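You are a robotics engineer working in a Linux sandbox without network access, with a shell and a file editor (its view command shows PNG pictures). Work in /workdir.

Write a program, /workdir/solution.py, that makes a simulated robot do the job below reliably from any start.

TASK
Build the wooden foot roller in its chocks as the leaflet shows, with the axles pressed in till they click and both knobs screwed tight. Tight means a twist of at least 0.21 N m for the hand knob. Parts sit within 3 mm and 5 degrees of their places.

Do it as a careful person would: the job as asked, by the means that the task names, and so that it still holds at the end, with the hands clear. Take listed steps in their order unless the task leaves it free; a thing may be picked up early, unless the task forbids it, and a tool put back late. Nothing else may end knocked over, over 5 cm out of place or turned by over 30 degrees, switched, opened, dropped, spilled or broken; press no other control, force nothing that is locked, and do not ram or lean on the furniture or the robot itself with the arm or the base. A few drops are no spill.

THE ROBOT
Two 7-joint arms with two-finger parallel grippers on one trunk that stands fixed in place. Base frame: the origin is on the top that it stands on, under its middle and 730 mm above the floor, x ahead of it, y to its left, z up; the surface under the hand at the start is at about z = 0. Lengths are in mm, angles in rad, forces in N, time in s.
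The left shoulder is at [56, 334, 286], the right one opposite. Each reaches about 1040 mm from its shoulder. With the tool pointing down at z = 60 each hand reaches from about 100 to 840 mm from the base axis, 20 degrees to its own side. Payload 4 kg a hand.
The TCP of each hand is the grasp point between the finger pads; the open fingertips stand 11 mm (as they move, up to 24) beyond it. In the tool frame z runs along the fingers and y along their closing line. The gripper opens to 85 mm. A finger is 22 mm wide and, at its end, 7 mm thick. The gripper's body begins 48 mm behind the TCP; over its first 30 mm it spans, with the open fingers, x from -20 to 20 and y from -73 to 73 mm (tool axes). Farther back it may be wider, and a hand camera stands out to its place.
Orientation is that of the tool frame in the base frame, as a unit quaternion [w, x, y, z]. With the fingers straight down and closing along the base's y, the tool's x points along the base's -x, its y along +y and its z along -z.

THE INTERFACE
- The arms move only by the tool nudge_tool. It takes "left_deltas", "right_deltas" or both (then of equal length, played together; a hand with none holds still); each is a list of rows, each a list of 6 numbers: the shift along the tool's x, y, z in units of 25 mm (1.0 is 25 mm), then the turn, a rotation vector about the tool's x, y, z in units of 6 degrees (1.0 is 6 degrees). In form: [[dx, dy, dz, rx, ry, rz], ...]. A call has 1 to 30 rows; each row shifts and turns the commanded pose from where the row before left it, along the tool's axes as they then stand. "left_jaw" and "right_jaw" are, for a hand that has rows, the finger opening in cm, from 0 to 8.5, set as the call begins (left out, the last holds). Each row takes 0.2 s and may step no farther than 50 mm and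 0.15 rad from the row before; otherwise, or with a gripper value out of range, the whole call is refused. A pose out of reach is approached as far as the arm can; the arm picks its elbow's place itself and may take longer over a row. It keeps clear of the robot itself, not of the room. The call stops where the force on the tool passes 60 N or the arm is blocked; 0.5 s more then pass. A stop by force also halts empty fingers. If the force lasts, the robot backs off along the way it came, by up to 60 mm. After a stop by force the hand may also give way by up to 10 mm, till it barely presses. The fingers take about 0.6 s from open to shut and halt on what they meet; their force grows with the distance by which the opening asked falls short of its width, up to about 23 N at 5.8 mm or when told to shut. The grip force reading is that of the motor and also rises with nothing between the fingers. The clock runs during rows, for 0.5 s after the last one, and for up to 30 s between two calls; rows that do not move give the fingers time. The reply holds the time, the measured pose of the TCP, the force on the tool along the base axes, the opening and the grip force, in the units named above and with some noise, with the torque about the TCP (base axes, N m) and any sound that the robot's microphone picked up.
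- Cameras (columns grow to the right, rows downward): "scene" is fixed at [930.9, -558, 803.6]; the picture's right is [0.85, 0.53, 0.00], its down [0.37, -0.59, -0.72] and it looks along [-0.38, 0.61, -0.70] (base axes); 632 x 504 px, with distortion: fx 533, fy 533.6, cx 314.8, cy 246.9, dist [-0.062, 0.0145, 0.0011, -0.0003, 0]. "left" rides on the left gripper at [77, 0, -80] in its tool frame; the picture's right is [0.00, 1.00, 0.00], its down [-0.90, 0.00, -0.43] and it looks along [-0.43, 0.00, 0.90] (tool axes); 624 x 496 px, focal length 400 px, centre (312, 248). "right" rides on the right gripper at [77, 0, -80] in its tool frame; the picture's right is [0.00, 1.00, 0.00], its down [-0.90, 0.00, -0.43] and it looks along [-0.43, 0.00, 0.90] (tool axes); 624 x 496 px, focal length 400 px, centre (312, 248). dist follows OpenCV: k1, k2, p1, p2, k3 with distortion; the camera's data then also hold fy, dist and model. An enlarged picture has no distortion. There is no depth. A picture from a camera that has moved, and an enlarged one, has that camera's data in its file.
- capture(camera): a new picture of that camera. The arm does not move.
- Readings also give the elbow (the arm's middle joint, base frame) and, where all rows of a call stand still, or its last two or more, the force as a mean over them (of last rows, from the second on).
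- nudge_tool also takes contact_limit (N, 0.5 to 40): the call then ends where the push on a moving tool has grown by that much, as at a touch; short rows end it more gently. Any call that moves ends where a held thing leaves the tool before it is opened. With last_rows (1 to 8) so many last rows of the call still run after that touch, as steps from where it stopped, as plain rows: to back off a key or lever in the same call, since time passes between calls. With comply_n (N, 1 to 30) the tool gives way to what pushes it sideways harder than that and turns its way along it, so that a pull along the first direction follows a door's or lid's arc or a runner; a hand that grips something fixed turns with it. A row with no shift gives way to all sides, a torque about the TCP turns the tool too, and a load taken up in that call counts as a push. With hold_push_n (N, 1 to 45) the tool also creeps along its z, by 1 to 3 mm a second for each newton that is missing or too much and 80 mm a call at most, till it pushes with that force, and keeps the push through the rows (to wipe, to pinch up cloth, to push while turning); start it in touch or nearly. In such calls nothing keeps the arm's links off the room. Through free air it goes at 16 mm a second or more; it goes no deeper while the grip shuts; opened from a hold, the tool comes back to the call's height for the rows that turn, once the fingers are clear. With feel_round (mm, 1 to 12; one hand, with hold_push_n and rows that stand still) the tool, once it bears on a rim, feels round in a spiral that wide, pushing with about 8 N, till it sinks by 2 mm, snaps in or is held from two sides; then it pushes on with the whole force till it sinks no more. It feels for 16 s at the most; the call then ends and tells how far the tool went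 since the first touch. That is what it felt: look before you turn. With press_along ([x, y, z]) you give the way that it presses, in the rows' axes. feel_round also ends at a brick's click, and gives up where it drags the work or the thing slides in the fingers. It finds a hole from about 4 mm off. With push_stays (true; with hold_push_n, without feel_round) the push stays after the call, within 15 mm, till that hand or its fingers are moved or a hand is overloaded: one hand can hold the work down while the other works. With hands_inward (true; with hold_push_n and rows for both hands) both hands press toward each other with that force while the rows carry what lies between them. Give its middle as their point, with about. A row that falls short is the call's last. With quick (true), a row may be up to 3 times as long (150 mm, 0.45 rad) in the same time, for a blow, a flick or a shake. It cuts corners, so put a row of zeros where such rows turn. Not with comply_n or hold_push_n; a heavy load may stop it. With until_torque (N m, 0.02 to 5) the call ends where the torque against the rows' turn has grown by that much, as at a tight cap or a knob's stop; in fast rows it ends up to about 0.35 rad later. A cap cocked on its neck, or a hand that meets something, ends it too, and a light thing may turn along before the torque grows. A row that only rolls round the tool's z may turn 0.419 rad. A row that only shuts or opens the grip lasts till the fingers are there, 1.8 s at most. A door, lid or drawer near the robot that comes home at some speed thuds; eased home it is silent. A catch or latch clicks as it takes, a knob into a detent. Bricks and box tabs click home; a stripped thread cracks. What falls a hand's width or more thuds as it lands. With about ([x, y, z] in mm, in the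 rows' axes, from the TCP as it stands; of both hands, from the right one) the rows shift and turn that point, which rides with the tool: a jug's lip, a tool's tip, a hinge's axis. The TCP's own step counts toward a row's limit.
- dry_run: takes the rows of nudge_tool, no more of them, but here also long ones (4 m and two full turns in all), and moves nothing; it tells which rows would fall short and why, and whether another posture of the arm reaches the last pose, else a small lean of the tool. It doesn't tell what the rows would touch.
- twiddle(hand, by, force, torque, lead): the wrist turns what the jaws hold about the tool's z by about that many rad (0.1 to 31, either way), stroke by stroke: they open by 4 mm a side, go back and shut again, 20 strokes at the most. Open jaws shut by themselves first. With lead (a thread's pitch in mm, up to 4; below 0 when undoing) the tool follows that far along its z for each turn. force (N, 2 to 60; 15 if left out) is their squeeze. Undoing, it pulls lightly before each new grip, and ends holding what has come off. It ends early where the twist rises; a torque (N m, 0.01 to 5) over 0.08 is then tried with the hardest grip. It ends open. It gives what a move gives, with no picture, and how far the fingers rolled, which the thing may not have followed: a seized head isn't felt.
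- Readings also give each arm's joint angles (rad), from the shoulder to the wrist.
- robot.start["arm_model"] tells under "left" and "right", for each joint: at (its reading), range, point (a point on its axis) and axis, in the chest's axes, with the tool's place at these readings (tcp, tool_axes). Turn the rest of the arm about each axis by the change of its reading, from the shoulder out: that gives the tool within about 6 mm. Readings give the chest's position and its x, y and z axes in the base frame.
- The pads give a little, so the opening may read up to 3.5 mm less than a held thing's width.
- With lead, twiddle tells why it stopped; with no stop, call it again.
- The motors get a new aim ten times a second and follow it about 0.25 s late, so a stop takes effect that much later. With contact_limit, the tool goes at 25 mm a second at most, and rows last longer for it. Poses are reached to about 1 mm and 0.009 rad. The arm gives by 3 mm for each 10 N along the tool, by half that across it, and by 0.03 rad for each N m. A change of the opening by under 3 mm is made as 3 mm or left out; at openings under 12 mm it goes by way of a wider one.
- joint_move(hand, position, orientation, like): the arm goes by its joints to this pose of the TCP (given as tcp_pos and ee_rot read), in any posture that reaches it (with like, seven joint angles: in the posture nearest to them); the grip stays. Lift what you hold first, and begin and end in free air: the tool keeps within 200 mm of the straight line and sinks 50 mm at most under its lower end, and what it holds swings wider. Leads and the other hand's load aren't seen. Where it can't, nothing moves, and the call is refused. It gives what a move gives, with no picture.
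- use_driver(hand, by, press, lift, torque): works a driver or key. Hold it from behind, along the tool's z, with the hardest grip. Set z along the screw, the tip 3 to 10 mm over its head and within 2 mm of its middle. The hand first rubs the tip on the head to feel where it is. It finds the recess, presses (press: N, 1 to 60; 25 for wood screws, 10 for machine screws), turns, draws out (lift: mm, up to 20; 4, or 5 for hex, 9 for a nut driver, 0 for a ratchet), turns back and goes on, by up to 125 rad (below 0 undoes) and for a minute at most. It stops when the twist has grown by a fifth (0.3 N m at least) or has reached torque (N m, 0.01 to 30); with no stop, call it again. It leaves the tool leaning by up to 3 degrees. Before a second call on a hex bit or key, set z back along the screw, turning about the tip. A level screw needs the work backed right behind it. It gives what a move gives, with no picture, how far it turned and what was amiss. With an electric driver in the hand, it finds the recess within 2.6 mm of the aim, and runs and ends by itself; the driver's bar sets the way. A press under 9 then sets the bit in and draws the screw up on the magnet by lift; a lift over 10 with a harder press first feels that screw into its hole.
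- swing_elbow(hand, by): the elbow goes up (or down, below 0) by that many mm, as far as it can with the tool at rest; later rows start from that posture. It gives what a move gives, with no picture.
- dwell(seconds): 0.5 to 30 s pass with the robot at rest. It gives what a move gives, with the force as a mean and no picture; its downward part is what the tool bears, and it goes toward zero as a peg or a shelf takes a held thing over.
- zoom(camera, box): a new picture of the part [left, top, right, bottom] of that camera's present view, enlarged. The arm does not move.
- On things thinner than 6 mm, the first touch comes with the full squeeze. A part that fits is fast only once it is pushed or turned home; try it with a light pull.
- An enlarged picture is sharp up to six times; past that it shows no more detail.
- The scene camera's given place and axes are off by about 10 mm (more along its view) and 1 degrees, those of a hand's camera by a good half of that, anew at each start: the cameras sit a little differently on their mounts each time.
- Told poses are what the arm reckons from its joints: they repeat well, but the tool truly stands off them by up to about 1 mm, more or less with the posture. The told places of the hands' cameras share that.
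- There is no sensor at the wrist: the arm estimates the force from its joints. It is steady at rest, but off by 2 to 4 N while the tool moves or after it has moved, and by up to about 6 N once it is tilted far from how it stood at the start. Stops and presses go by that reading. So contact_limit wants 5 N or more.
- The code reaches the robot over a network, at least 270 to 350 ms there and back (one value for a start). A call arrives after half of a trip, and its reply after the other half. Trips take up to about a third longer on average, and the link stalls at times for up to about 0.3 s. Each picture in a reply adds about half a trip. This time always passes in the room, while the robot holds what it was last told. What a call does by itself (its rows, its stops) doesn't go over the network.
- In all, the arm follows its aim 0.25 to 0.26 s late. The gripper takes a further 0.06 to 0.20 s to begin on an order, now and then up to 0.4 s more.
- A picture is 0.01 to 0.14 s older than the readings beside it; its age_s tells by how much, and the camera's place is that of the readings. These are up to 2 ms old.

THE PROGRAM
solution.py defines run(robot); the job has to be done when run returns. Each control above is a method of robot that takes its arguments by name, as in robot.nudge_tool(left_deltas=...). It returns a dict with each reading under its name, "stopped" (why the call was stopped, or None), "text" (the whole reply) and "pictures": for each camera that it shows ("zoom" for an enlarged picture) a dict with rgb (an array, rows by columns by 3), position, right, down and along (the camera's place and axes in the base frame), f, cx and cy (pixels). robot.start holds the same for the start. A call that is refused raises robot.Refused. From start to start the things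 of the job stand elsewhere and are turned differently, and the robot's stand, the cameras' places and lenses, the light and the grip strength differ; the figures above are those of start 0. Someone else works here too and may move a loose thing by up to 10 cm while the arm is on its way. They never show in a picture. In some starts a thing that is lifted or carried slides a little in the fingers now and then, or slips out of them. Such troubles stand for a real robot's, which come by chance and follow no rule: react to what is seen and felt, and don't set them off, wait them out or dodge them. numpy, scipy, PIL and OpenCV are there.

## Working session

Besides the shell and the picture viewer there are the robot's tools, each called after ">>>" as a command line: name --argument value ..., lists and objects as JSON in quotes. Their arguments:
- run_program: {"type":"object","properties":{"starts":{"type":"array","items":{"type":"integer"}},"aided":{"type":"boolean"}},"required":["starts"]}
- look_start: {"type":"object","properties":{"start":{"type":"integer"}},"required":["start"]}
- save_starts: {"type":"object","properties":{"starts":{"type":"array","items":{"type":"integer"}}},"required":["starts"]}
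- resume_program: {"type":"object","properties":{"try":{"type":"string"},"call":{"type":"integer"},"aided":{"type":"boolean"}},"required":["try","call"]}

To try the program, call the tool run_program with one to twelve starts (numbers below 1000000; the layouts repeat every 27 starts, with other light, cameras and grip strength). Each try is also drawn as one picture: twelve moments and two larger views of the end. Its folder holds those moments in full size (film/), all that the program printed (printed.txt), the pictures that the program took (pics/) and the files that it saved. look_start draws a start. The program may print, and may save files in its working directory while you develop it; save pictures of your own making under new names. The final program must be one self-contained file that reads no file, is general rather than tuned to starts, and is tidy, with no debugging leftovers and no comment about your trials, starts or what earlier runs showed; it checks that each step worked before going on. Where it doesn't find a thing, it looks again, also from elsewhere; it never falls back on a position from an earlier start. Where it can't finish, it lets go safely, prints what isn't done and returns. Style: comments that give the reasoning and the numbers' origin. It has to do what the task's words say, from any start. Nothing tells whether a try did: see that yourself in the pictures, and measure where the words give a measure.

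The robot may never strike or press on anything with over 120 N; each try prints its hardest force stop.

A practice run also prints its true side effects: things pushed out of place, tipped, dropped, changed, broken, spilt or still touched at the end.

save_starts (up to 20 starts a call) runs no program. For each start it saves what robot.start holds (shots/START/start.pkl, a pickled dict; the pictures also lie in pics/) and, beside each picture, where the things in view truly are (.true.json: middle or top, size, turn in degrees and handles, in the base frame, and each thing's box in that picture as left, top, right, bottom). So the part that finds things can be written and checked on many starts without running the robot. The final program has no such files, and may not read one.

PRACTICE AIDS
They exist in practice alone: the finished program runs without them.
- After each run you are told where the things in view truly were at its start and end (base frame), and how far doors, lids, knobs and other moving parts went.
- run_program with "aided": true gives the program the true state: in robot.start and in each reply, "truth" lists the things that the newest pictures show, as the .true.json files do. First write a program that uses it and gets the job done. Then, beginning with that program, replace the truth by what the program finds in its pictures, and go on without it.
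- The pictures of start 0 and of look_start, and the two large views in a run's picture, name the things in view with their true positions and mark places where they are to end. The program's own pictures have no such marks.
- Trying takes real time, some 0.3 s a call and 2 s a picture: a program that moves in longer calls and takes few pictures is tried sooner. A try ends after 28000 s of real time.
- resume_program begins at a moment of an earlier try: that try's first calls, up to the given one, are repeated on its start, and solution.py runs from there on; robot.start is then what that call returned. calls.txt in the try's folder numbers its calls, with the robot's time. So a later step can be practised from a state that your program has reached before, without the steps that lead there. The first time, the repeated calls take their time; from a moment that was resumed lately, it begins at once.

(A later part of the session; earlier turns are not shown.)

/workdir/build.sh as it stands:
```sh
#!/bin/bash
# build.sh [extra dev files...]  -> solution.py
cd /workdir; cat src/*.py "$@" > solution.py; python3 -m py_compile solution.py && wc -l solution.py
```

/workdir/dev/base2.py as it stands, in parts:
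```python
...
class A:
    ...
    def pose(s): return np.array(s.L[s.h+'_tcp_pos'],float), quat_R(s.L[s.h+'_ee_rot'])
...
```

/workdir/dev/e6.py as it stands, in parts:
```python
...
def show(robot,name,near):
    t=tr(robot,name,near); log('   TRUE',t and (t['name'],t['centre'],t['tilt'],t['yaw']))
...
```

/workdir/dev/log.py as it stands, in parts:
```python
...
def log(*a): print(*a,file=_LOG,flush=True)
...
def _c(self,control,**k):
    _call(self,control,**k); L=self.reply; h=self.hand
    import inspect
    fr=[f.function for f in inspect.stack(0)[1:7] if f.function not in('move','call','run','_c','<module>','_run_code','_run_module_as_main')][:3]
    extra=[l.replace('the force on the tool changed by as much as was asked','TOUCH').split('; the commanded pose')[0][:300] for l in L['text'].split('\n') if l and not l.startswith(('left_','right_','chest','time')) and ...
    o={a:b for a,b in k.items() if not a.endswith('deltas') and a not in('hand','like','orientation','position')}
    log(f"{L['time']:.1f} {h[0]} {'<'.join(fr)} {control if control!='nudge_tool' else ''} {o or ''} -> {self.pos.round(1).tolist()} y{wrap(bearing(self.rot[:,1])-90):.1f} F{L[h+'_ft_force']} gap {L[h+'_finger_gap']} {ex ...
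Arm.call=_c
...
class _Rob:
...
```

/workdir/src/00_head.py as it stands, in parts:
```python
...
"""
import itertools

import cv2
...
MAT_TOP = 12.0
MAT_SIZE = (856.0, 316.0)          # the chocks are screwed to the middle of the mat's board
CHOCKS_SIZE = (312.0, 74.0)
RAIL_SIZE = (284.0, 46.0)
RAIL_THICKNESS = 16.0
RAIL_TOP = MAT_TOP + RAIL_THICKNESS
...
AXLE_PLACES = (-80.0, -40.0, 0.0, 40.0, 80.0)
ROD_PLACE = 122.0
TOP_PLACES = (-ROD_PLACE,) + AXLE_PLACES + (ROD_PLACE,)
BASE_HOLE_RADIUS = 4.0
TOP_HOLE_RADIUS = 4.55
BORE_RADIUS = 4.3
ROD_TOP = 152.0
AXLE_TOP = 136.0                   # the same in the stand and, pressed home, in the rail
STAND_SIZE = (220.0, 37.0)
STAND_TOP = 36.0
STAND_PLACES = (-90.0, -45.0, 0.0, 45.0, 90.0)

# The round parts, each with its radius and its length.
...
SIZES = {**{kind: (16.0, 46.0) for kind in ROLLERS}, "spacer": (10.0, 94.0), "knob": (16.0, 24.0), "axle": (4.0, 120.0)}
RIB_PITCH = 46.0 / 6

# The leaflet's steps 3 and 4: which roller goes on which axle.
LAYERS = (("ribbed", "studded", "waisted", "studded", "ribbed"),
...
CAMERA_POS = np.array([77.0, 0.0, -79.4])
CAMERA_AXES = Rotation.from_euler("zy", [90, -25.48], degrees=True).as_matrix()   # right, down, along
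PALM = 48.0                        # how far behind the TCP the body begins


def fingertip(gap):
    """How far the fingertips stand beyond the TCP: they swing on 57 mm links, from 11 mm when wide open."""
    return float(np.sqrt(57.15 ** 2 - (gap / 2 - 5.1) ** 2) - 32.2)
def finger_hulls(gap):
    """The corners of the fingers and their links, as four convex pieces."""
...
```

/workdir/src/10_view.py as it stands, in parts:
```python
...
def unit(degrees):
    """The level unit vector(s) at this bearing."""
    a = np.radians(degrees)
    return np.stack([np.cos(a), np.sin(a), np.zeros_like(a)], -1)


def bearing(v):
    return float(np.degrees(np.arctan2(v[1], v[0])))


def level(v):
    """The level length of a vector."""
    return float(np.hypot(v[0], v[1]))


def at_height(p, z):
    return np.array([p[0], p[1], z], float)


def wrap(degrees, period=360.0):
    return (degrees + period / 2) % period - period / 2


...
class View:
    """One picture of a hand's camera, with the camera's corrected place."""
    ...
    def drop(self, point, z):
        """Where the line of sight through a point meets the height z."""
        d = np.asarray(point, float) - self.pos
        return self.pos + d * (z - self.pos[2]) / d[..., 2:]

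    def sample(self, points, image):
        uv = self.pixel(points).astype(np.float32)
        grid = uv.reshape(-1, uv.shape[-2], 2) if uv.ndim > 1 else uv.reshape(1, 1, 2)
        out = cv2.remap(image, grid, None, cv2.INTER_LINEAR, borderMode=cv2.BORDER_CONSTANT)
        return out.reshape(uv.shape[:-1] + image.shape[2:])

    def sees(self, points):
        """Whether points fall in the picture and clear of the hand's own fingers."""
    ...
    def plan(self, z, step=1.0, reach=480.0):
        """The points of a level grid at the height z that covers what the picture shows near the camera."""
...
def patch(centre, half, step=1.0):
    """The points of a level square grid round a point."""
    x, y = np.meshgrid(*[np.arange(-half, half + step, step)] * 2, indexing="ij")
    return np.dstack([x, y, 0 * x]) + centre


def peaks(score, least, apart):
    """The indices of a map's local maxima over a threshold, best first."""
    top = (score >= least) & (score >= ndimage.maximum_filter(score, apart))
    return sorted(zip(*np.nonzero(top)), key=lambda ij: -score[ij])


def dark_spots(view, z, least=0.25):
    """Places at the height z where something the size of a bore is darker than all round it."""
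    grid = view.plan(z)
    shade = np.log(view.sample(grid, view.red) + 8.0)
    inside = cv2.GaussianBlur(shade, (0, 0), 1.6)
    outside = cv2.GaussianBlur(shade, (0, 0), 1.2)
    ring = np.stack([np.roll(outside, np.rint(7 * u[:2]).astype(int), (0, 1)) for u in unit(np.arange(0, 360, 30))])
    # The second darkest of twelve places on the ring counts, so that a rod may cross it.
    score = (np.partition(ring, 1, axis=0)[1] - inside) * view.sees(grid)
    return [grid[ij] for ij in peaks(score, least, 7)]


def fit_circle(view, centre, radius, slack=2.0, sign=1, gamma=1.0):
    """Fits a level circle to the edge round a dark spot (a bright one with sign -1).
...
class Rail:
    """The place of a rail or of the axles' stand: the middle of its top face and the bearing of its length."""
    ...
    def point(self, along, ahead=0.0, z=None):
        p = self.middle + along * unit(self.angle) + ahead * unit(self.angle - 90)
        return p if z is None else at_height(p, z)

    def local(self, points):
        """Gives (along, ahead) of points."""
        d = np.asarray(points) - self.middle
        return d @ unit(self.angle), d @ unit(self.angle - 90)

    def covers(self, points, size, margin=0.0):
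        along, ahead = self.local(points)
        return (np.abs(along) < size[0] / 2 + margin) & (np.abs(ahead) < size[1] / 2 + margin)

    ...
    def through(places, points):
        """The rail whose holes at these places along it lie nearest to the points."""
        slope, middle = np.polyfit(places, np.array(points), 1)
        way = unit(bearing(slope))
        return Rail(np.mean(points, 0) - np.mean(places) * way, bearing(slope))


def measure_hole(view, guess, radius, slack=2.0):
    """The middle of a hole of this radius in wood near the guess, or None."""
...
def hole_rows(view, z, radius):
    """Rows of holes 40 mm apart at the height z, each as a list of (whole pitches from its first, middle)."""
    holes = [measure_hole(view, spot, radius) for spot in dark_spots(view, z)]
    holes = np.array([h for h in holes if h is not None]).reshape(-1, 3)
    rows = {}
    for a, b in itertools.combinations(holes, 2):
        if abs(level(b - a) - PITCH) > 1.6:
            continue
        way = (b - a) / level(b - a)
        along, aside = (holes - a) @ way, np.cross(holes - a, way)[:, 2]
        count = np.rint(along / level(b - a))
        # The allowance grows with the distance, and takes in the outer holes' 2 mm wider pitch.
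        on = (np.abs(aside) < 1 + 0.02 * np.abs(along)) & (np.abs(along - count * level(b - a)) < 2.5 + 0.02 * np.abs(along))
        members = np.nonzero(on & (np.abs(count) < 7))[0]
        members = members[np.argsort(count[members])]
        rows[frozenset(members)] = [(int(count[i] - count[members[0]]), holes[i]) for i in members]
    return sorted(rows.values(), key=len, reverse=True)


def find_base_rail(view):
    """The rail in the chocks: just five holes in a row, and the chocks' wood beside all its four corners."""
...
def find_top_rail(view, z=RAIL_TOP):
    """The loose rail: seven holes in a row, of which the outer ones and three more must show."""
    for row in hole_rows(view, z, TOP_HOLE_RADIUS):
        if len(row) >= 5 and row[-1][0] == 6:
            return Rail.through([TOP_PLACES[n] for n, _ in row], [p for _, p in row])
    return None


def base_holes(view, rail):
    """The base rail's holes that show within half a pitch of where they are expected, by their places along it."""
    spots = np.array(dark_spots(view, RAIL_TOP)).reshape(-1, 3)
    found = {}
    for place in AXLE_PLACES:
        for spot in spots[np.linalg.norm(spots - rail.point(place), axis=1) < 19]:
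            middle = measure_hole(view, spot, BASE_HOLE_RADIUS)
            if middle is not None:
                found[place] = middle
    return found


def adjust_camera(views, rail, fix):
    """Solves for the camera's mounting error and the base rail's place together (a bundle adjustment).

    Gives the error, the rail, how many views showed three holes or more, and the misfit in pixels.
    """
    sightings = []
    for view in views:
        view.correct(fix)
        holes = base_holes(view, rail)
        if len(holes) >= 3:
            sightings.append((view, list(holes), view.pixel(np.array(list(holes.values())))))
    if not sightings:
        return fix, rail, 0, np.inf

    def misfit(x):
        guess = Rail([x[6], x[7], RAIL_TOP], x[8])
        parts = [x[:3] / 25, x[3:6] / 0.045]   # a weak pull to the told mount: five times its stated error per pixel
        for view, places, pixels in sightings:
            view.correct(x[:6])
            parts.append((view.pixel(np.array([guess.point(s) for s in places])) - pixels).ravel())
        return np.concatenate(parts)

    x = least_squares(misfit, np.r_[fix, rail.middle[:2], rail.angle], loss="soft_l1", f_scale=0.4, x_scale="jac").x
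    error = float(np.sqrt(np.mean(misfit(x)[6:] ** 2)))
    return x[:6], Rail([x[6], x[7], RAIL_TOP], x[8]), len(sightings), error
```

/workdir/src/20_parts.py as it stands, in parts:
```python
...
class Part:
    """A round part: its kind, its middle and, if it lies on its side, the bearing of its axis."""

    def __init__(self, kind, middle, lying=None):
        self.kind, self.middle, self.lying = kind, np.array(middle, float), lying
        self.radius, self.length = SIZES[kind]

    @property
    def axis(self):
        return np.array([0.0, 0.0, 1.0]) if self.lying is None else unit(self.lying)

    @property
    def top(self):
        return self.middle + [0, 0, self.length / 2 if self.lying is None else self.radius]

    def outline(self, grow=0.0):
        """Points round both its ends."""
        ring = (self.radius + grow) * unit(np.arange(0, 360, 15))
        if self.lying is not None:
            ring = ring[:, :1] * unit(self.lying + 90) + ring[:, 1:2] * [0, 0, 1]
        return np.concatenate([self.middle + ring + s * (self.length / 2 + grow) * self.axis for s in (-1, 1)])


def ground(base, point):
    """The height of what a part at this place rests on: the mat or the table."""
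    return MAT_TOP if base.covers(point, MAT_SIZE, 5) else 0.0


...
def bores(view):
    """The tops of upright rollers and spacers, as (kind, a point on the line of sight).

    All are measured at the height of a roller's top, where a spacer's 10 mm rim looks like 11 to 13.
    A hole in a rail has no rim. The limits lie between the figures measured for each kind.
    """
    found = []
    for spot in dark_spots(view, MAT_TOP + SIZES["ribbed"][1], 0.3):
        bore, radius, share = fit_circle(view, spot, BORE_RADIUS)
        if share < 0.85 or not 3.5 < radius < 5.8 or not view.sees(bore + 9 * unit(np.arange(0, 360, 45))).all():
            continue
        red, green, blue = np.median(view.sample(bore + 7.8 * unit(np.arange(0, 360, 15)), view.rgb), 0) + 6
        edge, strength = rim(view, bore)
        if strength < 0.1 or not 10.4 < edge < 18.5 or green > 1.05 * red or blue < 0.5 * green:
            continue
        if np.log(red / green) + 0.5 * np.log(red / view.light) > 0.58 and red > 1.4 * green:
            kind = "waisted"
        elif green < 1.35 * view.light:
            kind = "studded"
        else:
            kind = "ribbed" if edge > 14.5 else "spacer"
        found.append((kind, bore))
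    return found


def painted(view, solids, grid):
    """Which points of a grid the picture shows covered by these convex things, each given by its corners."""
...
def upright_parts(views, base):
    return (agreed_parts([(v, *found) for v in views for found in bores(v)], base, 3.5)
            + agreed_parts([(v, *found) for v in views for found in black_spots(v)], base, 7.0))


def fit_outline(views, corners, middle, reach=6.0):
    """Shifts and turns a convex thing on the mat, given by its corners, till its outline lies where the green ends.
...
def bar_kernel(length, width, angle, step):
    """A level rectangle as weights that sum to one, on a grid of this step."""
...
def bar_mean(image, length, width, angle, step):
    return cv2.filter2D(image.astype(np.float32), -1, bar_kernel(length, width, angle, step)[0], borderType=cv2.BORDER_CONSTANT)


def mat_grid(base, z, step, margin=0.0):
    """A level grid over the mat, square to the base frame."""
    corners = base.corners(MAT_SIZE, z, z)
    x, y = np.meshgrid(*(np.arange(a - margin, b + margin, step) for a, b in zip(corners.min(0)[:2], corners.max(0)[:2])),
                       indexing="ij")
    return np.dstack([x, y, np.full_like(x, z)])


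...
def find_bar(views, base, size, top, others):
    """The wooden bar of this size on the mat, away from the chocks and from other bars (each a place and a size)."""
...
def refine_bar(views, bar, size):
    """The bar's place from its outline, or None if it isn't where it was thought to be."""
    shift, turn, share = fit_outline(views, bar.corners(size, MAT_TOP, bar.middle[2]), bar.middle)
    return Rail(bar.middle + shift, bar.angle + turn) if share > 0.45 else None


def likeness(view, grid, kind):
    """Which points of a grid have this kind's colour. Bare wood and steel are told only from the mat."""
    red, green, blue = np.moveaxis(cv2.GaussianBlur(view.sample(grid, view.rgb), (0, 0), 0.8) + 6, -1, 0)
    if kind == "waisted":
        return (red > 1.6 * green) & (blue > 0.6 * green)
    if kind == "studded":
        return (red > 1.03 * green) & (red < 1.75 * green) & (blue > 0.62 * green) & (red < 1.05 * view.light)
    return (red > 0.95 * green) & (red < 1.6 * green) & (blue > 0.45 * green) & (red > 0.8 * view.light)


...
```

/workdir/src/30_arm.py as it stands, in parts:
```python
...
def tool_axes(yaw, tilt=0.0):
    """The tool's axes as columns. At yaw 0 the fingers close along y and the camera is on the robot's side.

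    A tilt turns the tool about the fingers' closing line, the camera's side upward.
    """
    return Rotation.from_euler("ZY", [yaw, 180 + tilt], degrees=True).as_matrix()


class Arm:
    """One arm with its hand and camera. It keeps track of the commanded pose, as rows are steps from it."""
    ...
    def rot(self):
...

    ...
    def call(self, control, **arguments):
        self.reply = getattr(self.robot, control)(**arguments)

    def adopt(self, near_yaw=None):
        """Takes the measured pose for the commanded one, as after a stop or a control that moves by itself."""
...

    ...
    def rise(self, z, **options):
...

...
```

```bash
cd /workdir && cat runs/006_start4/printed.txt | cut -c1-330 | tail -32; grep -n "" runs/009_start28/log.txt | sed -n 58,80p | cut -c1-170
```

```text
19.7 right go [532 155 143] -> [531.9, 154.5, 143.3] F[-0.6, 1.1, 0.5] M[-0.36, 0.06, 0.07] gap 8.0 g20.6 stop=None ["right joints allow a turn about the tool's z of: [3.84, -2.618]"] pics=[]
22.0 right go [532. 155. 141.] -> [531.8, 155.3, 140.6] F[-0.5, 0.1, -0.3] M[0.0, -0.06, 0.01] gap 8.0 g21.2 stop=None ["right joints allow a turn about the tool's z of: [3.665, -2.618]"] pics=[]
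24.6 right go [532. 155. 120.] -> [532.4, 155.7, 126.1] F[0.5, -1.9, 0.1] M[0.15, 0.1, 0.12] gap 8.0 g20.6 stop=stopped in row 7 (right hand): the force on the tool changed by as much as was asked; the commanded pose now lies on the row's line, as far along as the tool got ["right joints allow a turn about the tool's z of: [3.84
71, -0.859, 0.674, 0.777, 1.494, 0.494]
right_elbow: [386.0, -123.9, 453.9]
right joints allow a turn about the tool's z of: [3.84, -2.618]
chest position: [-0.0, 0.1, 285.8]
chest axes: [[1.0, 0.0, 0.0], [0.0, 1.0, 0.0], [0.0, 0.0, 1.0]]
stopped in row 7 (right hand): the force on the tool changed by as much as was asked; the commanded pose now lies on the row's line, as far along as the tool got
28.1 right push -> [532.1, 158.0, 103.7] F[-1.7, 0.3, 16.3] M[-0.07, 0.23, 0.17] gap 8.0 g20.9 stop=None ["right joints allow a turn about the tool's z of: [3.84, -2.618]", 'heard: snap'] pics=[]
30.9 right push -> [532.7, 159.4, 87.5] F[-7.7, -6.8, 40.4] M[-0.4, 0.79, 0.21] gap 8.0 g20.3 stop=None ["right joints allow a turn about the tool's z of: [3.84, -2.618]"] pics=[]
34.6 right go [532.7 159.4  87.5] -> [536.7, 159.7, 87.8] F[-7.5, -8.7, 39.2] M[0.39, -0.28, 0.03] gap 29.5 g0.0 stop=None ["right joints allow a turn about the tool's z of: [3.84, -2.618]"] pics=[]
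36.4 right go [532.7 159.4 220. ] -> [531.9, 159.4, 189.7] F[0.6, -0.5, 0.6] M[-0.07, 0.13, 0.23] gap 29.5 g0.1 stop=None ["right joints allow a turn about the tool's z of: [3.665, -2.443]"] pics=[]
40.7 right go [ 437.7 -180.   200. ] -> [438.2, -180.0, 200.2] F[-0.9, 0.5, 0.7] M[-0.13, 0.0, 0.09] gap 29.5 g0.1 stop=None ["right joints allow a turn about the tool's z of: [4.363, -2.967]"] pics=[]
43.1 right go [ 437.7 -180.   125. ] -> [437.6, -180.1, 124.5] F[0.0, 0.4, 0.3] M[0.02, 0.0, 0.14] gap 29.5 g0.0 stop=None ["right joints allow a turn about the tool's z of: [5.411, -2.967]"] pics=[]
45.5 right go [ 437.7 -180.   125. ] -> [437.7, -179.8, 125.9] F[0.9, 1.0, 0.6] M[-0.21, 0.11, 0.1] gap 8.0 g20.7 stop=None ["right joints allow a turn about the tool's z of: [5.411, -2.967]"] pics=[]
48.0 right go [ 437.7 -180.   200. ] -> [437.8, -180.4, 200.0] F[0.7, 0.0, -0.5] M[-0.07, 0.15, 0.1] gap 8.0 g20.7 stop=None ["right joints allow a turn about the tool's z of: [4.363, -2.967]"] pics=[]
49.4 right go [ 437.7 -180.   290. ] -> [437.6, -180.8, 289.9] F[0.2, -0.6, -0.5] M[-0.05, 0.07, 0.0] gap 8.0 g20.2 stop=None ["right joints allow a turn about the tool's z of: [4.189, -2.967]"] pics=[]
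52.5 right go [532 115 290] -> [531.1, 116.5, 290.4] F[-0.3, -0.3, 0.1] M[0.04, -0.14, 0.14] gap 8.0 g20.9 stop=None ["right joints allow a turn about the tool's z of: [3.84, -2.443]"] pics=[]
54.7 right go [532 115 143] -> [532.5, 113.7, 142.8] F[-0.3, 0.4, -0.1] M[-0.1, -0.03, 0.12] gap 8.0 g20.8 stop=None ["right joints allow a turn about the tool's z of: [3.84, -2.618]"] pics=[]
57.0 right go [533.5 115.  141. ] -> [533.5, 114.8, 141.2] F[0.1, 0.6, -0.2] M[-0.27, 0.05, 0.02] gap 8.0 g20.7 stop=None ["right joints allow a turn about the tool's z of: [3.84, -2.618]"] pics=[]
58.9 right go [533.5 115.  120. ] -> [533.1, 115.6, 135.9] F[-0.2, -0.5, -0.5] M[0.1, 0.1, 0.18] gap 8.0 g21.4 stop=stopped in row 6 (right hand): the force on the tool changed by as much as was asked; the commanded pose now lies on the row's line, as far along as the tool got ["right joints allow a turn about the tool's z of: [
 1.1, -0.862, 0.84, 0.754, 1.445, 0.48]
right_elbow: [392.9, -162.8, 481.0]
right joints allow a turn about the tool's z of: [3.84, -2.618]
chest position: [-0.0, 0.1, 285.8]
chest axes: [[1.0, 0.0, 0.0], [0.0, 1.0, 0.0], [0.0, 0.0, 1.0]]
stopped in row 6 (right hand): the force on the tool changed by as much as was asked; the commanded pose now lies on the row's line, as far along as the tool got
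77.5 right push -> [532.8, 115.2, 124.8] F[0.3, 0.6, 8.6] M[-0.14, 0.35, 0.0] gap 8.0 g20.9 stop=None ["right joints allow a turn about the tool's z of: [3.84, -2.618]", 'the right tool went since the first touch: [-0.8, -0.5, -2.0]'] pics=[]
80.3 right push -> [533.0, 117.2, 87.3] F[-8.7, -6.7, 35.8] M[-0.4, 0.43, 0.02] gap 8.0 g20.5 stop=None ["right joints allow a turn about the tool's z of: [4.189, -2.793]", 'heard: snap'] pics=[]
84.2 right go [533.  117.2  87.3] -> [535.8, 117.3, 87.5] F[-5.2, -7.6, 35.3] M[0.18, -0.02, 0.11] gap 30.0 g0.0 stop=None ["right joints allow a turn about the tool's z of: [4.189, -2.618]"] pics=[]
85.8 right go [533.  117.2 220. ] -> [532.8, 118.2, 193.4] F[0.2, -0.3, 1.1] M[0.03, -0.04, 0.1] gap 30.0 g0.1 stop=None ["right joints allow a turn about the tool's z of: [3.84, -2.618]"] pics=[]
58:92.5 r rise<   -> [436.5, -285.6, 245.3] y-70.3 F[0.9, -0.8, -0.8] gap 8.0 
59:95.0 r    -> [532.6, 4.6, 243.3] y-69.9 F[-0.2, 0.0, -1.2] gap 8.0 
60:96.8 r    -> [532.1, 4.8, 111.6] y-69.8 F[0.7, -0.7, -0.5] gap 8.0 
61:   PIC v023 run off [ 0.16 -0.42 -0.13]
62:99.8 r touches<  {'contact_limit': 8} -> [532.7, 4.6, 90.9] y-69.8 F[-1.2, -0.9, -1.6] gap 8.0 ['heard: snap', "stopped in row 6 
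63:100.9 r rise<   -> [532.7, 4.5, 92.2] y-69.9 F[-0.9, -1.0, -3.5] gap 8.0 
64:102.7 r set_jaw<  {'right_jaw': 3.0} -> [532.8, 4.6, 93.0] y-69.9 F[-1.0, -0.8, -1.4] gap 29.6 
65:104.2 r rise<   -> [532.5, 4.1, 201.4] y-69.9 F[-0.1, -1.0, -1.7] gap 29.6 
66:   PIC v024 run off [-0.04  0.5  -0.22]
67:107.6 r   {'right_jaw': 3.0} -> [435.1, -330.6, 200.5] y-70.1 F[1.4, 1.4, -0.7] gap 29.6 
68:   PIC v025 run off [ 0.2   0.14 -0.13]
69:109.7 r    -> [437.0, -330.6, 149.8] y-70.0 F[-1.1, 0.2, 0.0] gap 29.6 
70:113.0 r touches<  {'contact_limit': 7.0} -> [437.4, -330.5, 90.8] y-70.0 F[0.6, 0.9, -0.1] gap 29.6 
71:   PIC v026 run off [0.1  0.07 0.23]
72:115.8 r set_jaw<  {'right_jaw': 0.0} -> [437.4, -330.5, 90.9] y-70.0 F[0.6, 0.9, -0.1] gap 8.0 
73:117.5 r rise<   -> [436.7, -330.5, 120.4] y-70.0 F[0.5, -0.4, -1.6] gap 8.0 
74:119.3 r rise<   -> [436.7, -329.8, 245.3] y-70.1 F[2.0, -0.6, -1.9] gap 8.0 
75:121.8 r    -> [534.1, -35.7, 244.2] y-70.0 F[0.5, -1.6, -0.4] gap 8.0 
76:123.6 r    -> [533.4, -35.2, 111.3] y-70.0 F[0.9, -0.7, -0.1] gap 8.0 
77:   PIC v027 run off [0.29 0.03 0.37]
78:126.5 r touches<  {'contact_limit': 8} -> [533.5, -35.7, 91.8] y-70.0 F[-0.4, -1.0, 1.6] gap 8.0 ["stopped in row 6 
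79:127.6 r rise<   -> [533.6, -35.5, 91.7] y-70.0 F[-1.9, -2.1, 7.6] gap 8.0 
80:128.6 r rise<   -> [533.1, -35.1, 90.5] y-70.0 F[-4.0, -3.7, 13.0] gap 8.0 ['heard: snap']
```

```bash
cd /workdir && cat > dev/e9.py <<'EOF'

def run(robot):
    robot=_Rob(robot)
    a=Arm(robot,'right')
    q=np.roll(Rotation.from_matrix(tool_axes(-90)).as_quat(),1)
    a.rise(400)
    a.call('joint_move',hand=a.hand,position=[380,-540,400],orientation=q.tolist(),like=[-0.9,0.3,-0.4,1.5,0.1,1.4,1.9]); a.adopt(-90)
    def dry(poses):
        rows=[];pos,rot,yaw,tilt=a.aim,a.aim_rot,a.yaw,a.tilt
        for p,y,t in poses:
            n=int(max(1,np.ceil(abs(y-yaw)/60)))
            for s in np.arange(1,n+1)/n:
                R=tool_axes(yaw+s*(y-yaw),tilt+s*(t-tilt))
                rows.append(np.r_[rot.T@(np.array(p)-pos)/n/25,Rotation.from_matrix(rot.T@R).as_rotvec(degrees=True)/6].tolist()); rot=R
            pos,yaw,tilt=np.array(p,float),y,t
        r=robot.dry_run(right_deltas=rows)
        log(poses,[k for k in r if not k.startswith(('left','right'))],[l for l in r['text'].split('\n') if not l.startswith(('left_','right_','chest','time'))])
    for y,t in[(0,45),(0,-25),(-180,45),(-180,-25),(-180,-45),(20,45)]:
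        dry([([335,-280,230],y,t),([335,-280,27],y,t)])
    for y,t in[(-180,45),(-180,-25),(0,45),(0,-25)]:
        dry([([715,7,230],y,t),([715,7,27],y,t)])
    for y in (0,-45,-90,-135,-180,-225,-270):
      for t in(-45,65):
        dry([([560,-300,230],y,t),([560,-300,45],y,t)])
    dry([([900,0,100],-90,0)])
EOF
./build.sh dev/log.py dev/e9.py
```

```text
822 solution.py
```

>>> run_program --starts '[27]'

```text
start 27: the program ran to its end; ended at 13 s after 27 calls; force stops 0; side effects: none; picture: runs/012_start27/film.png
truly, at the start (base frame, mm): ribbed roller middle [728.0, 7.0, 15.0], turned 90.0 degrees; studded roller middle [518.0, 242.0, 35.0], turned 92.0 degrees; waisted roller middle [577.0, 250.0, 35.0], turned -141.0 degrees; studded roller middle [381.0, -176.0, 35.0], turned 10.0 degrees; ribbed roller middle [526.0, 414.0, 35.0], turned -9.0 degrees; studded roller middle [597.0, -18.0, 35.0], turned -131.0 degrees; ribbed roller middle [601.0, -298.0, 35.0], turned -178.0 degrees; waisted roller middle [340.0, -270.0, 15.0], turned 90.0 degrees; ribbed roller middle [628.0, 245.0, 35.0], turned 90.0 degrees; studded roller middle [610.0, 372.0, 35.0], turned 137.0 degrees; spacer middle [633.0, -95.0, 59.0], turned 90.0 degrees; spacer middle [633.0, 145.0, 59.0], turned 90.0 degrees; side rail with holes middle [423.0, 25.0, 20.0], turned 90.0 degrees; axle middle [438.0, -365.0, 76.0], turned 90.0 degrees; axle middle [438.0, -320.0, 76.0], turned 90.0 degrees; axle middle [438.0, -275.0, 76.0], turned 90.0 degrees
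truly, at the end (base frame, mm): ribbed roller middle [728.0, 7.0, 15.0], turned 90.0 degrees; studded roller middle [518.0, 242.0, 35.0], turned 92.0 degrees; waisted roller middle [577.0, 250.0, 35.0], turned -141.0 degrees; studded roller middle [381.0, -176.0, 35.0], turned 10.0 degrees; ribbed roller middle [526.0, 414.0, 35.0], turned -9.0 degrees; studded roller middle [597.0, -18.0, 35.0], turned -131.0 degrees; ribbed roller middle [601.0, -298.0, 35.0], turned -178.0 degrees; waisted roller middle [340.0, -270.0, 15.0], turned 90.0 degrees; ribbed roller middle [628.0, 245.0, 35.0], turned 90.0 degrees; studded roller middle [610.0, 372.0, 35.0], turned 137.0 degrees; spacer middle [633.0, -95.0, 59.0], turned 90.0 degrees; spacer middle [633.0, 145.0, 59.0], turned 90.0 degrees; side rail with holes middle [423.0, 25.0, 20.0], turned 90.0 degrees; axle middle [438.0, -365.0, 76.0], turned 90.0 degrees; axle middle [438.0, -320.0, 76.0], turned 90.0 degrees; axle middle [438.0, -275.0, 76.0], turned 90.0 degrees
```

```bash
cd /workdir && cut -c1-600 runs/012_start27/log.txt
```

```text
1.1 r rise   -> [437.7, -139.8, 399.9] y0.0 F[-1.2, -0.5, -2.8] gap 85.1 
4.4 r  joint_move  -> [379.7, -540.3, 400.1] y-90.1 F[0.3, 0.3, -0.5] gap 85.1 
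[([335, -280, 230], 0, 45), ([335, -280, 27], 0, 45)] ['stopped', 'text', 'every row is in reach', 'pictures'] ['every row is in reach']
[([335, -280, 230], 0, -25), ([335, -280, 27], 0, -25)] ['stopped', 'text', 'pictures'] ['right hand would fall short: row 3 (row 3: joint 4 at its end (1 is at the shoulder); short by 160.0 mm and 0.0 rad; no clear posture reaches the last pose from here; it does with the tool turned by [-0.471, 0.0, -0.227] rad about the base axes)']
[([335, -280, 230], -180, 45), ([335, -280, 27], -180, 45)] ['stopped', 'text', 'pictures'] ['right hand would fall short: row 2, 3 (row 2: joint 4 at its end (1 is at the shoulder); short by 52.0 mm and 0.279 rad; no clear posture reaches the last pose from here)']
[([335, -280, 230], -180, -25), ([335, -280, 27], -180, -25)] ['stopped', 'text', 'every row is in reach', 'pictures'] ['every row is in reach']
[([335, -280, 230], -180, -45), ([335, -280, 27], -180, -45)] ['stopped', 'text', 'every row is in reach', 'pictures'] ['every row is in reach']
[([335, -280, 230], 20, 45), ([335, -280, 27], 20, 45)] ['stopped', 'text', 'every row is in reach', 'pictures'] ['every row is in reach']
[([715, 7, 230], -180, 45), ([715, 7, 27], -180, 45)] ['stopped', 'text', 'every row is in reach', 'pictures'] ['every row is in reach']
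[([715, 7, 230], -180, -25), ([715, 7, 27], -180, -25)] ['stopped', 'text', 'pictures'] ['right hand would fall short: row 2, 3 (row 2: joint 6 at its end (1 is at the shoulder); short by 214.0 mm and 0.524 rad; no clear posture reaches the last pose from here)']
[([715, 7, 230], 0, 45), ([715, 7, 27], 0, 45)] ['stopped', 'text', 'pictures'] ['right hand would fall short: row 2, 3 (row 2: joint 6 at its end (1 is at the shoulder); short by 249.0 mm and 0.663 rad; no clear posture reaches the last pose from here)']
[([715, 7, 230], 0, -25), ([715, 7, 27], 0, -25)] ['stopped', 'text', 'every row is in reach', 'pictures'] ['every row is in reach']
[([560, -300, 230], 0, -45), ([560, -300, 45], 0, -45)] ['stopped', 'text', 'every row is in reach', 'pictures'] ['every row is in reach']
[([560, -300, 230], 0, 65), ([560, -300, 45], 0, 65)] ['stopped', 'text', 'pictures'] ['right hand would fall short: row 2, 3 (row 2: joint 6 at its end (1 is at the shoulder); short by 142.0 mm and 0.785 rad; no clear posture reaches the last pose from here; it does with the tool turned by [0.0, -0.524, 0.0] rad about the base axes)']
[([560, -300, 230], -45, -45), ([560, -300, 45], -45, -45)] ['stopped', 'text', 'every row is in reach', 'pictures'] ['every row is in reach']
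[([560, -300, 230], -45, 65), ([560, -300, 45], -45, 65)] ['stopped', 'text', 'pictures'] ['right hand would fall short: row 1, 2 (row 1: joint 6 at its end (1 is at the shoulder); short by 62.0 mm and 0.244 rad; no clear posture reaches the last pose from here; it does with the tool turned by [0.07, -0.07, -0.244] rad about the base axes)']
[([560, -300, 230], -90, -45), ([560, -300, 45], -90, -45)] ['stopped', 'text', 'every row is in reach', 'pictures'] ['every row is in reach']
[([560, -300, 230], -90, 65), ([560, -300, 45], -90, 65)] ['stopped', 'text', 'every row is in reach', 'pictures'] ['every row is in reach']
[([560, -300, 230], -135, -45), ([560, -300, 45], -135, -45)] ['stopped', 'text', 'pictures'] ['right hand would fall short: row 1 (row 1: joint 6 at its end (1 is at the shoulder); short by 5.0 mm and 0.017 rad; another posture of the arm reaches the last pose)']
[([560, -300, 230], -135, 65), ([560, -300, 45], -135, 65)] ['stopped', 'text', 'every row is in reach', 'pictures'] ['every row is in reach']
[([560, -300, 230], -180, -45), ([560, -300, 45], -180, -45)] ['stopped', 'text', 'pictures'] ['right hand would fall short: row 2, 3 (row 2: joint 6 at its end (1 is at the shoulder); short by 72.0 mm and 0.367 rad; no clear posture reaches the last pose from here; it does with the tool turned by [0.14, -0.192, -0.14] rad about the base axes)']
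[([560, -300, 230], -180, 65), ([560, -300, 45], -180, 65)] ['stopped', 'text', 'pictures'] ['right hand would fall short: row 3 (row 3: joint 4 at its end (1 is at the shoulder); short by 184.0 mm and 0.0 rad; another posture of the arm reaches the last pose)']
[([560, -300, 230], -225, -45), ([560, -300, 45], -225, -45)] ['stopped', 'text', 'pictures'] ['right hand would fall short: row 3 (row 3: joint 6 at its end (1 is at the shoulder); short by 75.0 mm and 0.541 rad; another posture of the arm reaches the last pose)']
[([560, -300, 230], -225, 65), ([560, -300, 45], -225, 65)] ['stopped', 'text', 'every row is in reach', 'pictures'] ['every row is in reach']
[([560, -300, 230], -270, -45), ([560, -300, 45], -270, -45)] ['stopped', 'text', 'every row is in reach', 'pictures'] ['every row is in reach']
[([560, -300, 230], -270, 65), ([560, -300, 45], -270, 65)] ['stopped', 'text', 'every row is in reach', 'pictures'] ['every row is in reach']
[([900, 0, 100], -90, 0)] ['stopped', 'text', 'pictures'] ['right hand would fall short: row 1 (row 1: joint 4 at its end (1 is at the shoulder); short by 239.0 mm and 0.0 rad; no clear posture reaches the last pose from here)']
```

```bash
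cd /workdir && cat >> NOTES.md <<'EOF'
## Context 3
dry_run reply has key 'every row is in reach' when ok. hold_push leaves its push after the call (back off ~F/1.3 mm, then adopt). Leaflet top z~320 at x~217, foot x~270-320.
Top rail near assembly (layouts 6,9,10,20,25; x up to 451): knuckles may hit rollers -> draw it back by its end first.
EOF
python3 - <<'EOF'
s=open('src/00_head.py').read()
s=s.replace('import itertools\n','import collections\nimport functools\nimport itertools\n')
s=s.replace('''STAND_TOP = 36.0
''','''STAND_TOP = 36.0
STAND_HOLE_RADIUS = 4.4
''')
i=s.index("# The leaflet's steps 3 and 4"); j=s.index('GREEN = ')
s=s[:i]+'''# The leaflet's steps 2 to 7. A slot is a kind of part, its place along the base rail and the height of its underside.
Slot = collections.namedtuple("Slot", "kind place bottom")
LOWER_ROLLERS = ("ribbed", "studded", "waisted", "studded", "ribbed")
UPPER_ROLLERS = ("studded", "ribbed", "waisted", "ribbed", "studded")
SPACER_TOP = RAIL_TOP + SIZES["spacer"][1]
STEPS = {
    "axles": [Slot("axle", place, AXLE_TOP - SIZES["axle"][1]) for place in AXLE_PLACES],
    "lower rollers": [Slot(kind, place, RAIL_TOP) for kind, place in zip(LOWER_ROLLERS, AXLE_PLACES)],
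    "upper rollers": [Slot(kind, place, RAIL_TOP + SIZES[kind][1]) for kind, place in zip(UPPER_ROLLERS, AXLE_PLACES)],
    "spacers": [Slot("spacer", place, RAIL_TOP) for place in (-ROD_PLACE, ROD_PLACE)],
    "top rail": [Slot("rail", 0.0, SPACER_TOP)],
    "knobs": [Slot("knob", place, SPACER_TOP + RAIL_THICKNESS) for place in (-ROD_PLACE, ROD_PLACE)],
}
KNOB_CUP = 6.7                     # how far a rod goes into a knob before their threads meet
THREAD_PITCH = 1.25                # M8

'''+s[j:]
s=s.replace('''PALM = 48.0                        # how far behind the TCP the body begins
''','''PALM = 48.0                        # how far behind the TCP the body begins
WRIST = 310.0                      # how far behind the TCP the wrist bends
GRIP_DEPTH = 16.0                  # how far beyond the TCP the pads take a part: 8 mm short of their ends
SLIDE = 8.0                        # how far a part may slide down in the fingers and still be held
''')
open('src/00_head.py','w').write(s)

s=open('src/10_view.py').read()
s=s.replace('''def dark_spots(view, z, least=0.25):
    """Places at the height z where something the size of a bore is darker than all round it."""
    grid = view.plan(z)
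''','''def dark_spots(view, grid, least=0.25):
    """The points of a 1 mm grid where something the size of a bore is darker than all round it, darkest first."""
''')
s=s.replace('for spot in dark_spots(view, z)]','for spot in dark_spots(view, view.plan(z))]')
i=s.index('def base_holes('); j=s.index('def adjust_camera')
s=s[:i]+'''def holes_near(view, rail, places, radius):
    """A rail's holes that show within half a pitch of where they are expected, by their places along it."""
    found = {}
    for place in places:
        for spot in dark_spots(view, patch(rail.point(place), 27)):
            middle = measure_hole(view, spot, radius) if level(spot - rail.point(place)) < 19 else None
            if middle is not None:
                found[place] = middle
    return found


'''+s[j:]
s=s.replace('holes = base_holes(view, rail)','holes = holes_near(view, rail, AXLE_PLACES, BASE_HOLE_RADIUS)')
open('src/10_view.py','w').write(s)

s=open('src/20_parts.py').read()
s=s.replace('dark_spots(view, MAT_TOP + SIZES["ribbed"][1], 0.3)','dark_spots(view, view.plan(MAT_TOP + SIZES["ribbed"][1]), 0.3)')
s=s.replace('''    def outline(self, grow''','''    @property
    def handle(self):
        """The point that is to come between the pads."""
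        if self.lying is not None:   # the corner of a leaning fingertip is 13.5 mm lower, and must clear the ground
            return self.middle + [0, 0, 16.5 - self.radius]
        # An axle is taken deep, its top just under the palm, which then presses it home.
        return self.top - [0, 0, PALM + GRIP_DEPTH - 3 if self.kind == "axle" else 13]

    def outline(self, grow''')
i=s.index('def likeness(')
s=s[:i]+'''def sight_upright(view, part):
    """An upright part as a close picture shows it, within 12 mm of where it is thought to be; else None."""
    if part.kind == "knob":
        shift, _, share = fit_outline([view], part.outline(-0.5), part.middle, 9.0)
        return Part("knob", part.middle + shift) if share > 0.5 else None
    for spot in dark_spots(view, patch(part.top, 22)):
        bore, radius, share = fit_circle(view, spot, BORE_RADIUS)
        if level(bore - part.top) < 12 and share > 0.75 and abs(radius - BORE_RADIUS) < 0.8:
            return Part(part.kind, at_height(bore, part.middle[2]))
    return None


def likeness(view, base, grid, kind):
    """Which points of a grid have this kind's colour. Bare wood, steel and black are told only from the mat."""
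    red, green, blue = np.moveaxis(cv2.GaussianBlur(view.sample(grid, view.rgb), (0, 0), 0.8) + 6, -1, 0)
    if kind == "waisted":
        return (red > 1.6 * green) & (blue > 0.6 * green)
    if kind == "studded":
        return (red > 1.03 * green) & (red < 1.75 * green) & (blue > 0.62 * green) & (red < 1.05 * view.light)
    wooden = (red > 0.95 * green) & (red < 1.6 * green) & (blue > 0.45 * green) & (red > 0.8 * view.light)
    return wooden & base.covers(view.drop(grid, MAT_TOP), MAT_SIZE, -6)


def ribs(shade, angle, step):
    """How purely a lying ribbed roller's outline holds stripes of its pitch, which end at its sides (0 to 1)."""
    window, along = bar_kernel(SIZES["ribbed"][1], 26, angle, step)
    ripple = shade - bar_mean(shade, RIB_PITCH, step, angle, step)
    tone = sum(cv2.filter2D(ripple, -1, (window * wave(2 * np.pi * along / RIB_PITCH)).astype(np.float32)) ** 2
               for wave in (np.cos, np.sin))
    beside = np.minimum(*(ndimage.shift(tone, s * 32 / step * unit(angle + 90)[:2], order=1) for s in (-1, 1)))
    return np.sqrt(2 * np.maximum(tone - beside, 0) / (cv2.filter2D(ripple ** 2, -1, window) + 0.015 ** 2))


def lying_spots(view, base, kind, solids, near=None):
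    """Parts of this kind that lie on their side, as (score, part), best first, leaving out what known things cover.

    Without `near` the whole picture is searched coarsely, else 30 mm round that point finely.
    """
    radius, length = SIZES[kind]
    if near is None:
        step, turn = 1.5, 10
        grid = view.plan(MAT_TOP / 2 + radius, step, 250)
    else:
        step, turn = 1.0, 3
        grid = patch(near, length / 2 + 60)
    seen = view.sees(grid)
    free = seen & ~painted(view, solids, grid)
    like = likeness(view, base, grid, kind) & free
    shade = np.log(view.sample(grid, view.red) + 8)
    best, angles = np.zeros(like.shape), np.zeros(like.shape)
    area, wider = 2 * radius * length, (2 * radius + 14) * (length + 14)
    for angle in np.arange(0, 180, turn):
        inside = bar_mean(like, length, 2 * radius, angle, step)
        round_it = (bar_mean(like | ~seen, length + 14, 2 * radius + 14, angle, step) * wider - inside * area) / (wider - area)
        score = inside - round_it
        if kind == "ribbed":   # on the table, whose colour it has, only its ribs show it
            score = np.maximum(score, ribs(shade, angle, step) * (bar_mean(free, length, 2 * radius, angle, step) > 0.8))
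        angles[score > best] = angle
        best = np.maximum(best, score)
    found = []
    for ij in peaks(best, 0.5, int(30 / step)):
        middle = view.drop(grid[ij], ground(base, grid[ij]) + radius)
        if base.covers(middle, MAT_SIZE, 80) and (near is None or level(middle - near) < 30):
            found.append((float(best[ij]), Part(kind, middle, float(angles[ij]))))
    return found


def lying_parts(views, base, kind, solids, count):
    """Up to so many lying parts of this kind: those on which most views agree best."""
    spots = [spot for view in views for spot in lying_spots(view, base, kind, solids)]

    def support(part):
        return sum(score - 0.45 for score, other in spots
                   if level(other.middle - part.middle) < 14 and abs(wrap(other.lying - part.lying, 180)) < 25)

    parts = []
    for _, part in sorted(spots, key=lambda spot: -spot[0] - support(spot[1])):
        if support(part) > 0.15 and all(level(part.middle - other.middle) > 25 for other in parts):
            parts.append(part)
    return parts[:count]
'''
open('src/20_parts.py','w').write(s)
EOF
cat > src/30_arm.py <<'EOF'


# ---------------------------------------------------------------------------
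# The arms
# ---------------------------------------------------------------------------

class Trouble(Exception):
    """The job can't go on; the message says why."""


class Setback(Exception):
    """A step went wrong in a way that a look round and a new try may mend."""


def tool_axes(yaw, tilt=0.0):
    """The tool's axes as columns. At yaw 0 the fingers close along y and the camera is on the robot's side.

    A tilt turns the tool about the fingers' closing line, the camera's side upward.
    """
    return Rotation.from_euler("ZY", [yaw, 180 + tilt], degrees=True).as_matrix()


# What a hand holds: how far under the TCP it reaches when upright, the tool's tilt for that, and
# how far its axis stands off the tool's x = 0 (the fingers centre it along y).
Load = collections.namedtuple("Load", "kind hang tilt shift")


class Arm:
    """One arm with its hand and camera. It keeps track of the commanded pose, as rows are steps from it."""

    REACH = 728.0   # from shoulder to wrist, just short of the 735 mm of the straight arm

    def __init__(self, robot, hand):
        self.robot, self.hand = robot, hand
        self.side = 1 if hand == "left" else -1
        self.reply = robot.start
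        self.fix = np.zeros(6)       # the camera's mounting error
        self.offset = np.zeros(3)    # from the TCP's reading to the TCP that goes with the camera's told place
        self.rail = None             # the base rail as this arm measures it
        self.load = None
        self.clicks = 0              # how many it has heard
        self.shoulder = np.array(robot.start["chest position"]) + robot.start["arm_model"][hand]["point"][1]
        self.adopt()

    def read(self, name):
        return np.array(self.reply[f"{self.hand}_{name}"], float)

    @property
    def pos(self):
        return self.read("tcp_pos") + self.offset

    @property
    def rot(self):
        return Rotation.from_quat(np.roll(self.read("ee_rot"), -1)).as_matrix()

    @property
    def gap(self):
        return float(self.read("finger_gap"))

    def said(self, words):
        return words in self.reply["text"]

    def call(self, control, **arguments):
        self.reply = getattr(self.robot, control)(**arguments)
        self.clicks += self.said("snap") or self.said("click")

    def adopt(self, near_yaw=None):
        """Takes the measured pose for the commanded one, as after a stop or a control that moves by itself."""
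        self.aim, self.aim_rot = self.pos, self.rot
        if near_yaw is None:   # the last joint is in the middle of its range at a yaw of about 150 to the arm's side
            near_yaw = self.side * (150 - np.degrees(self.read("joint angles")[6]))
        self.yaw = near_yaw + wrap(bearing(self.aim_rot[:, 1]) - 90 - near_yaw)
        self.tilt = float(np.degrees(np.arctan2(self.aim_rot[2, 0], -self.aim_rot[2, 2])))

    def wrist(self, pos, yaw, tilt):
        """The wrist's place for this pose, from the shoulder."""
        return pos - WRIST * tool_axes(yaw, tilt)[:, 2] - self.shoulder

    def reaches(self, pos, yaw=0.0, tilt=0.0):
        return 300 < np.linalg.norm(self.wrist(pos, yaw, tilt)) < self.REACH - 3

    def within_reach(self, pos, yaw, tilt):
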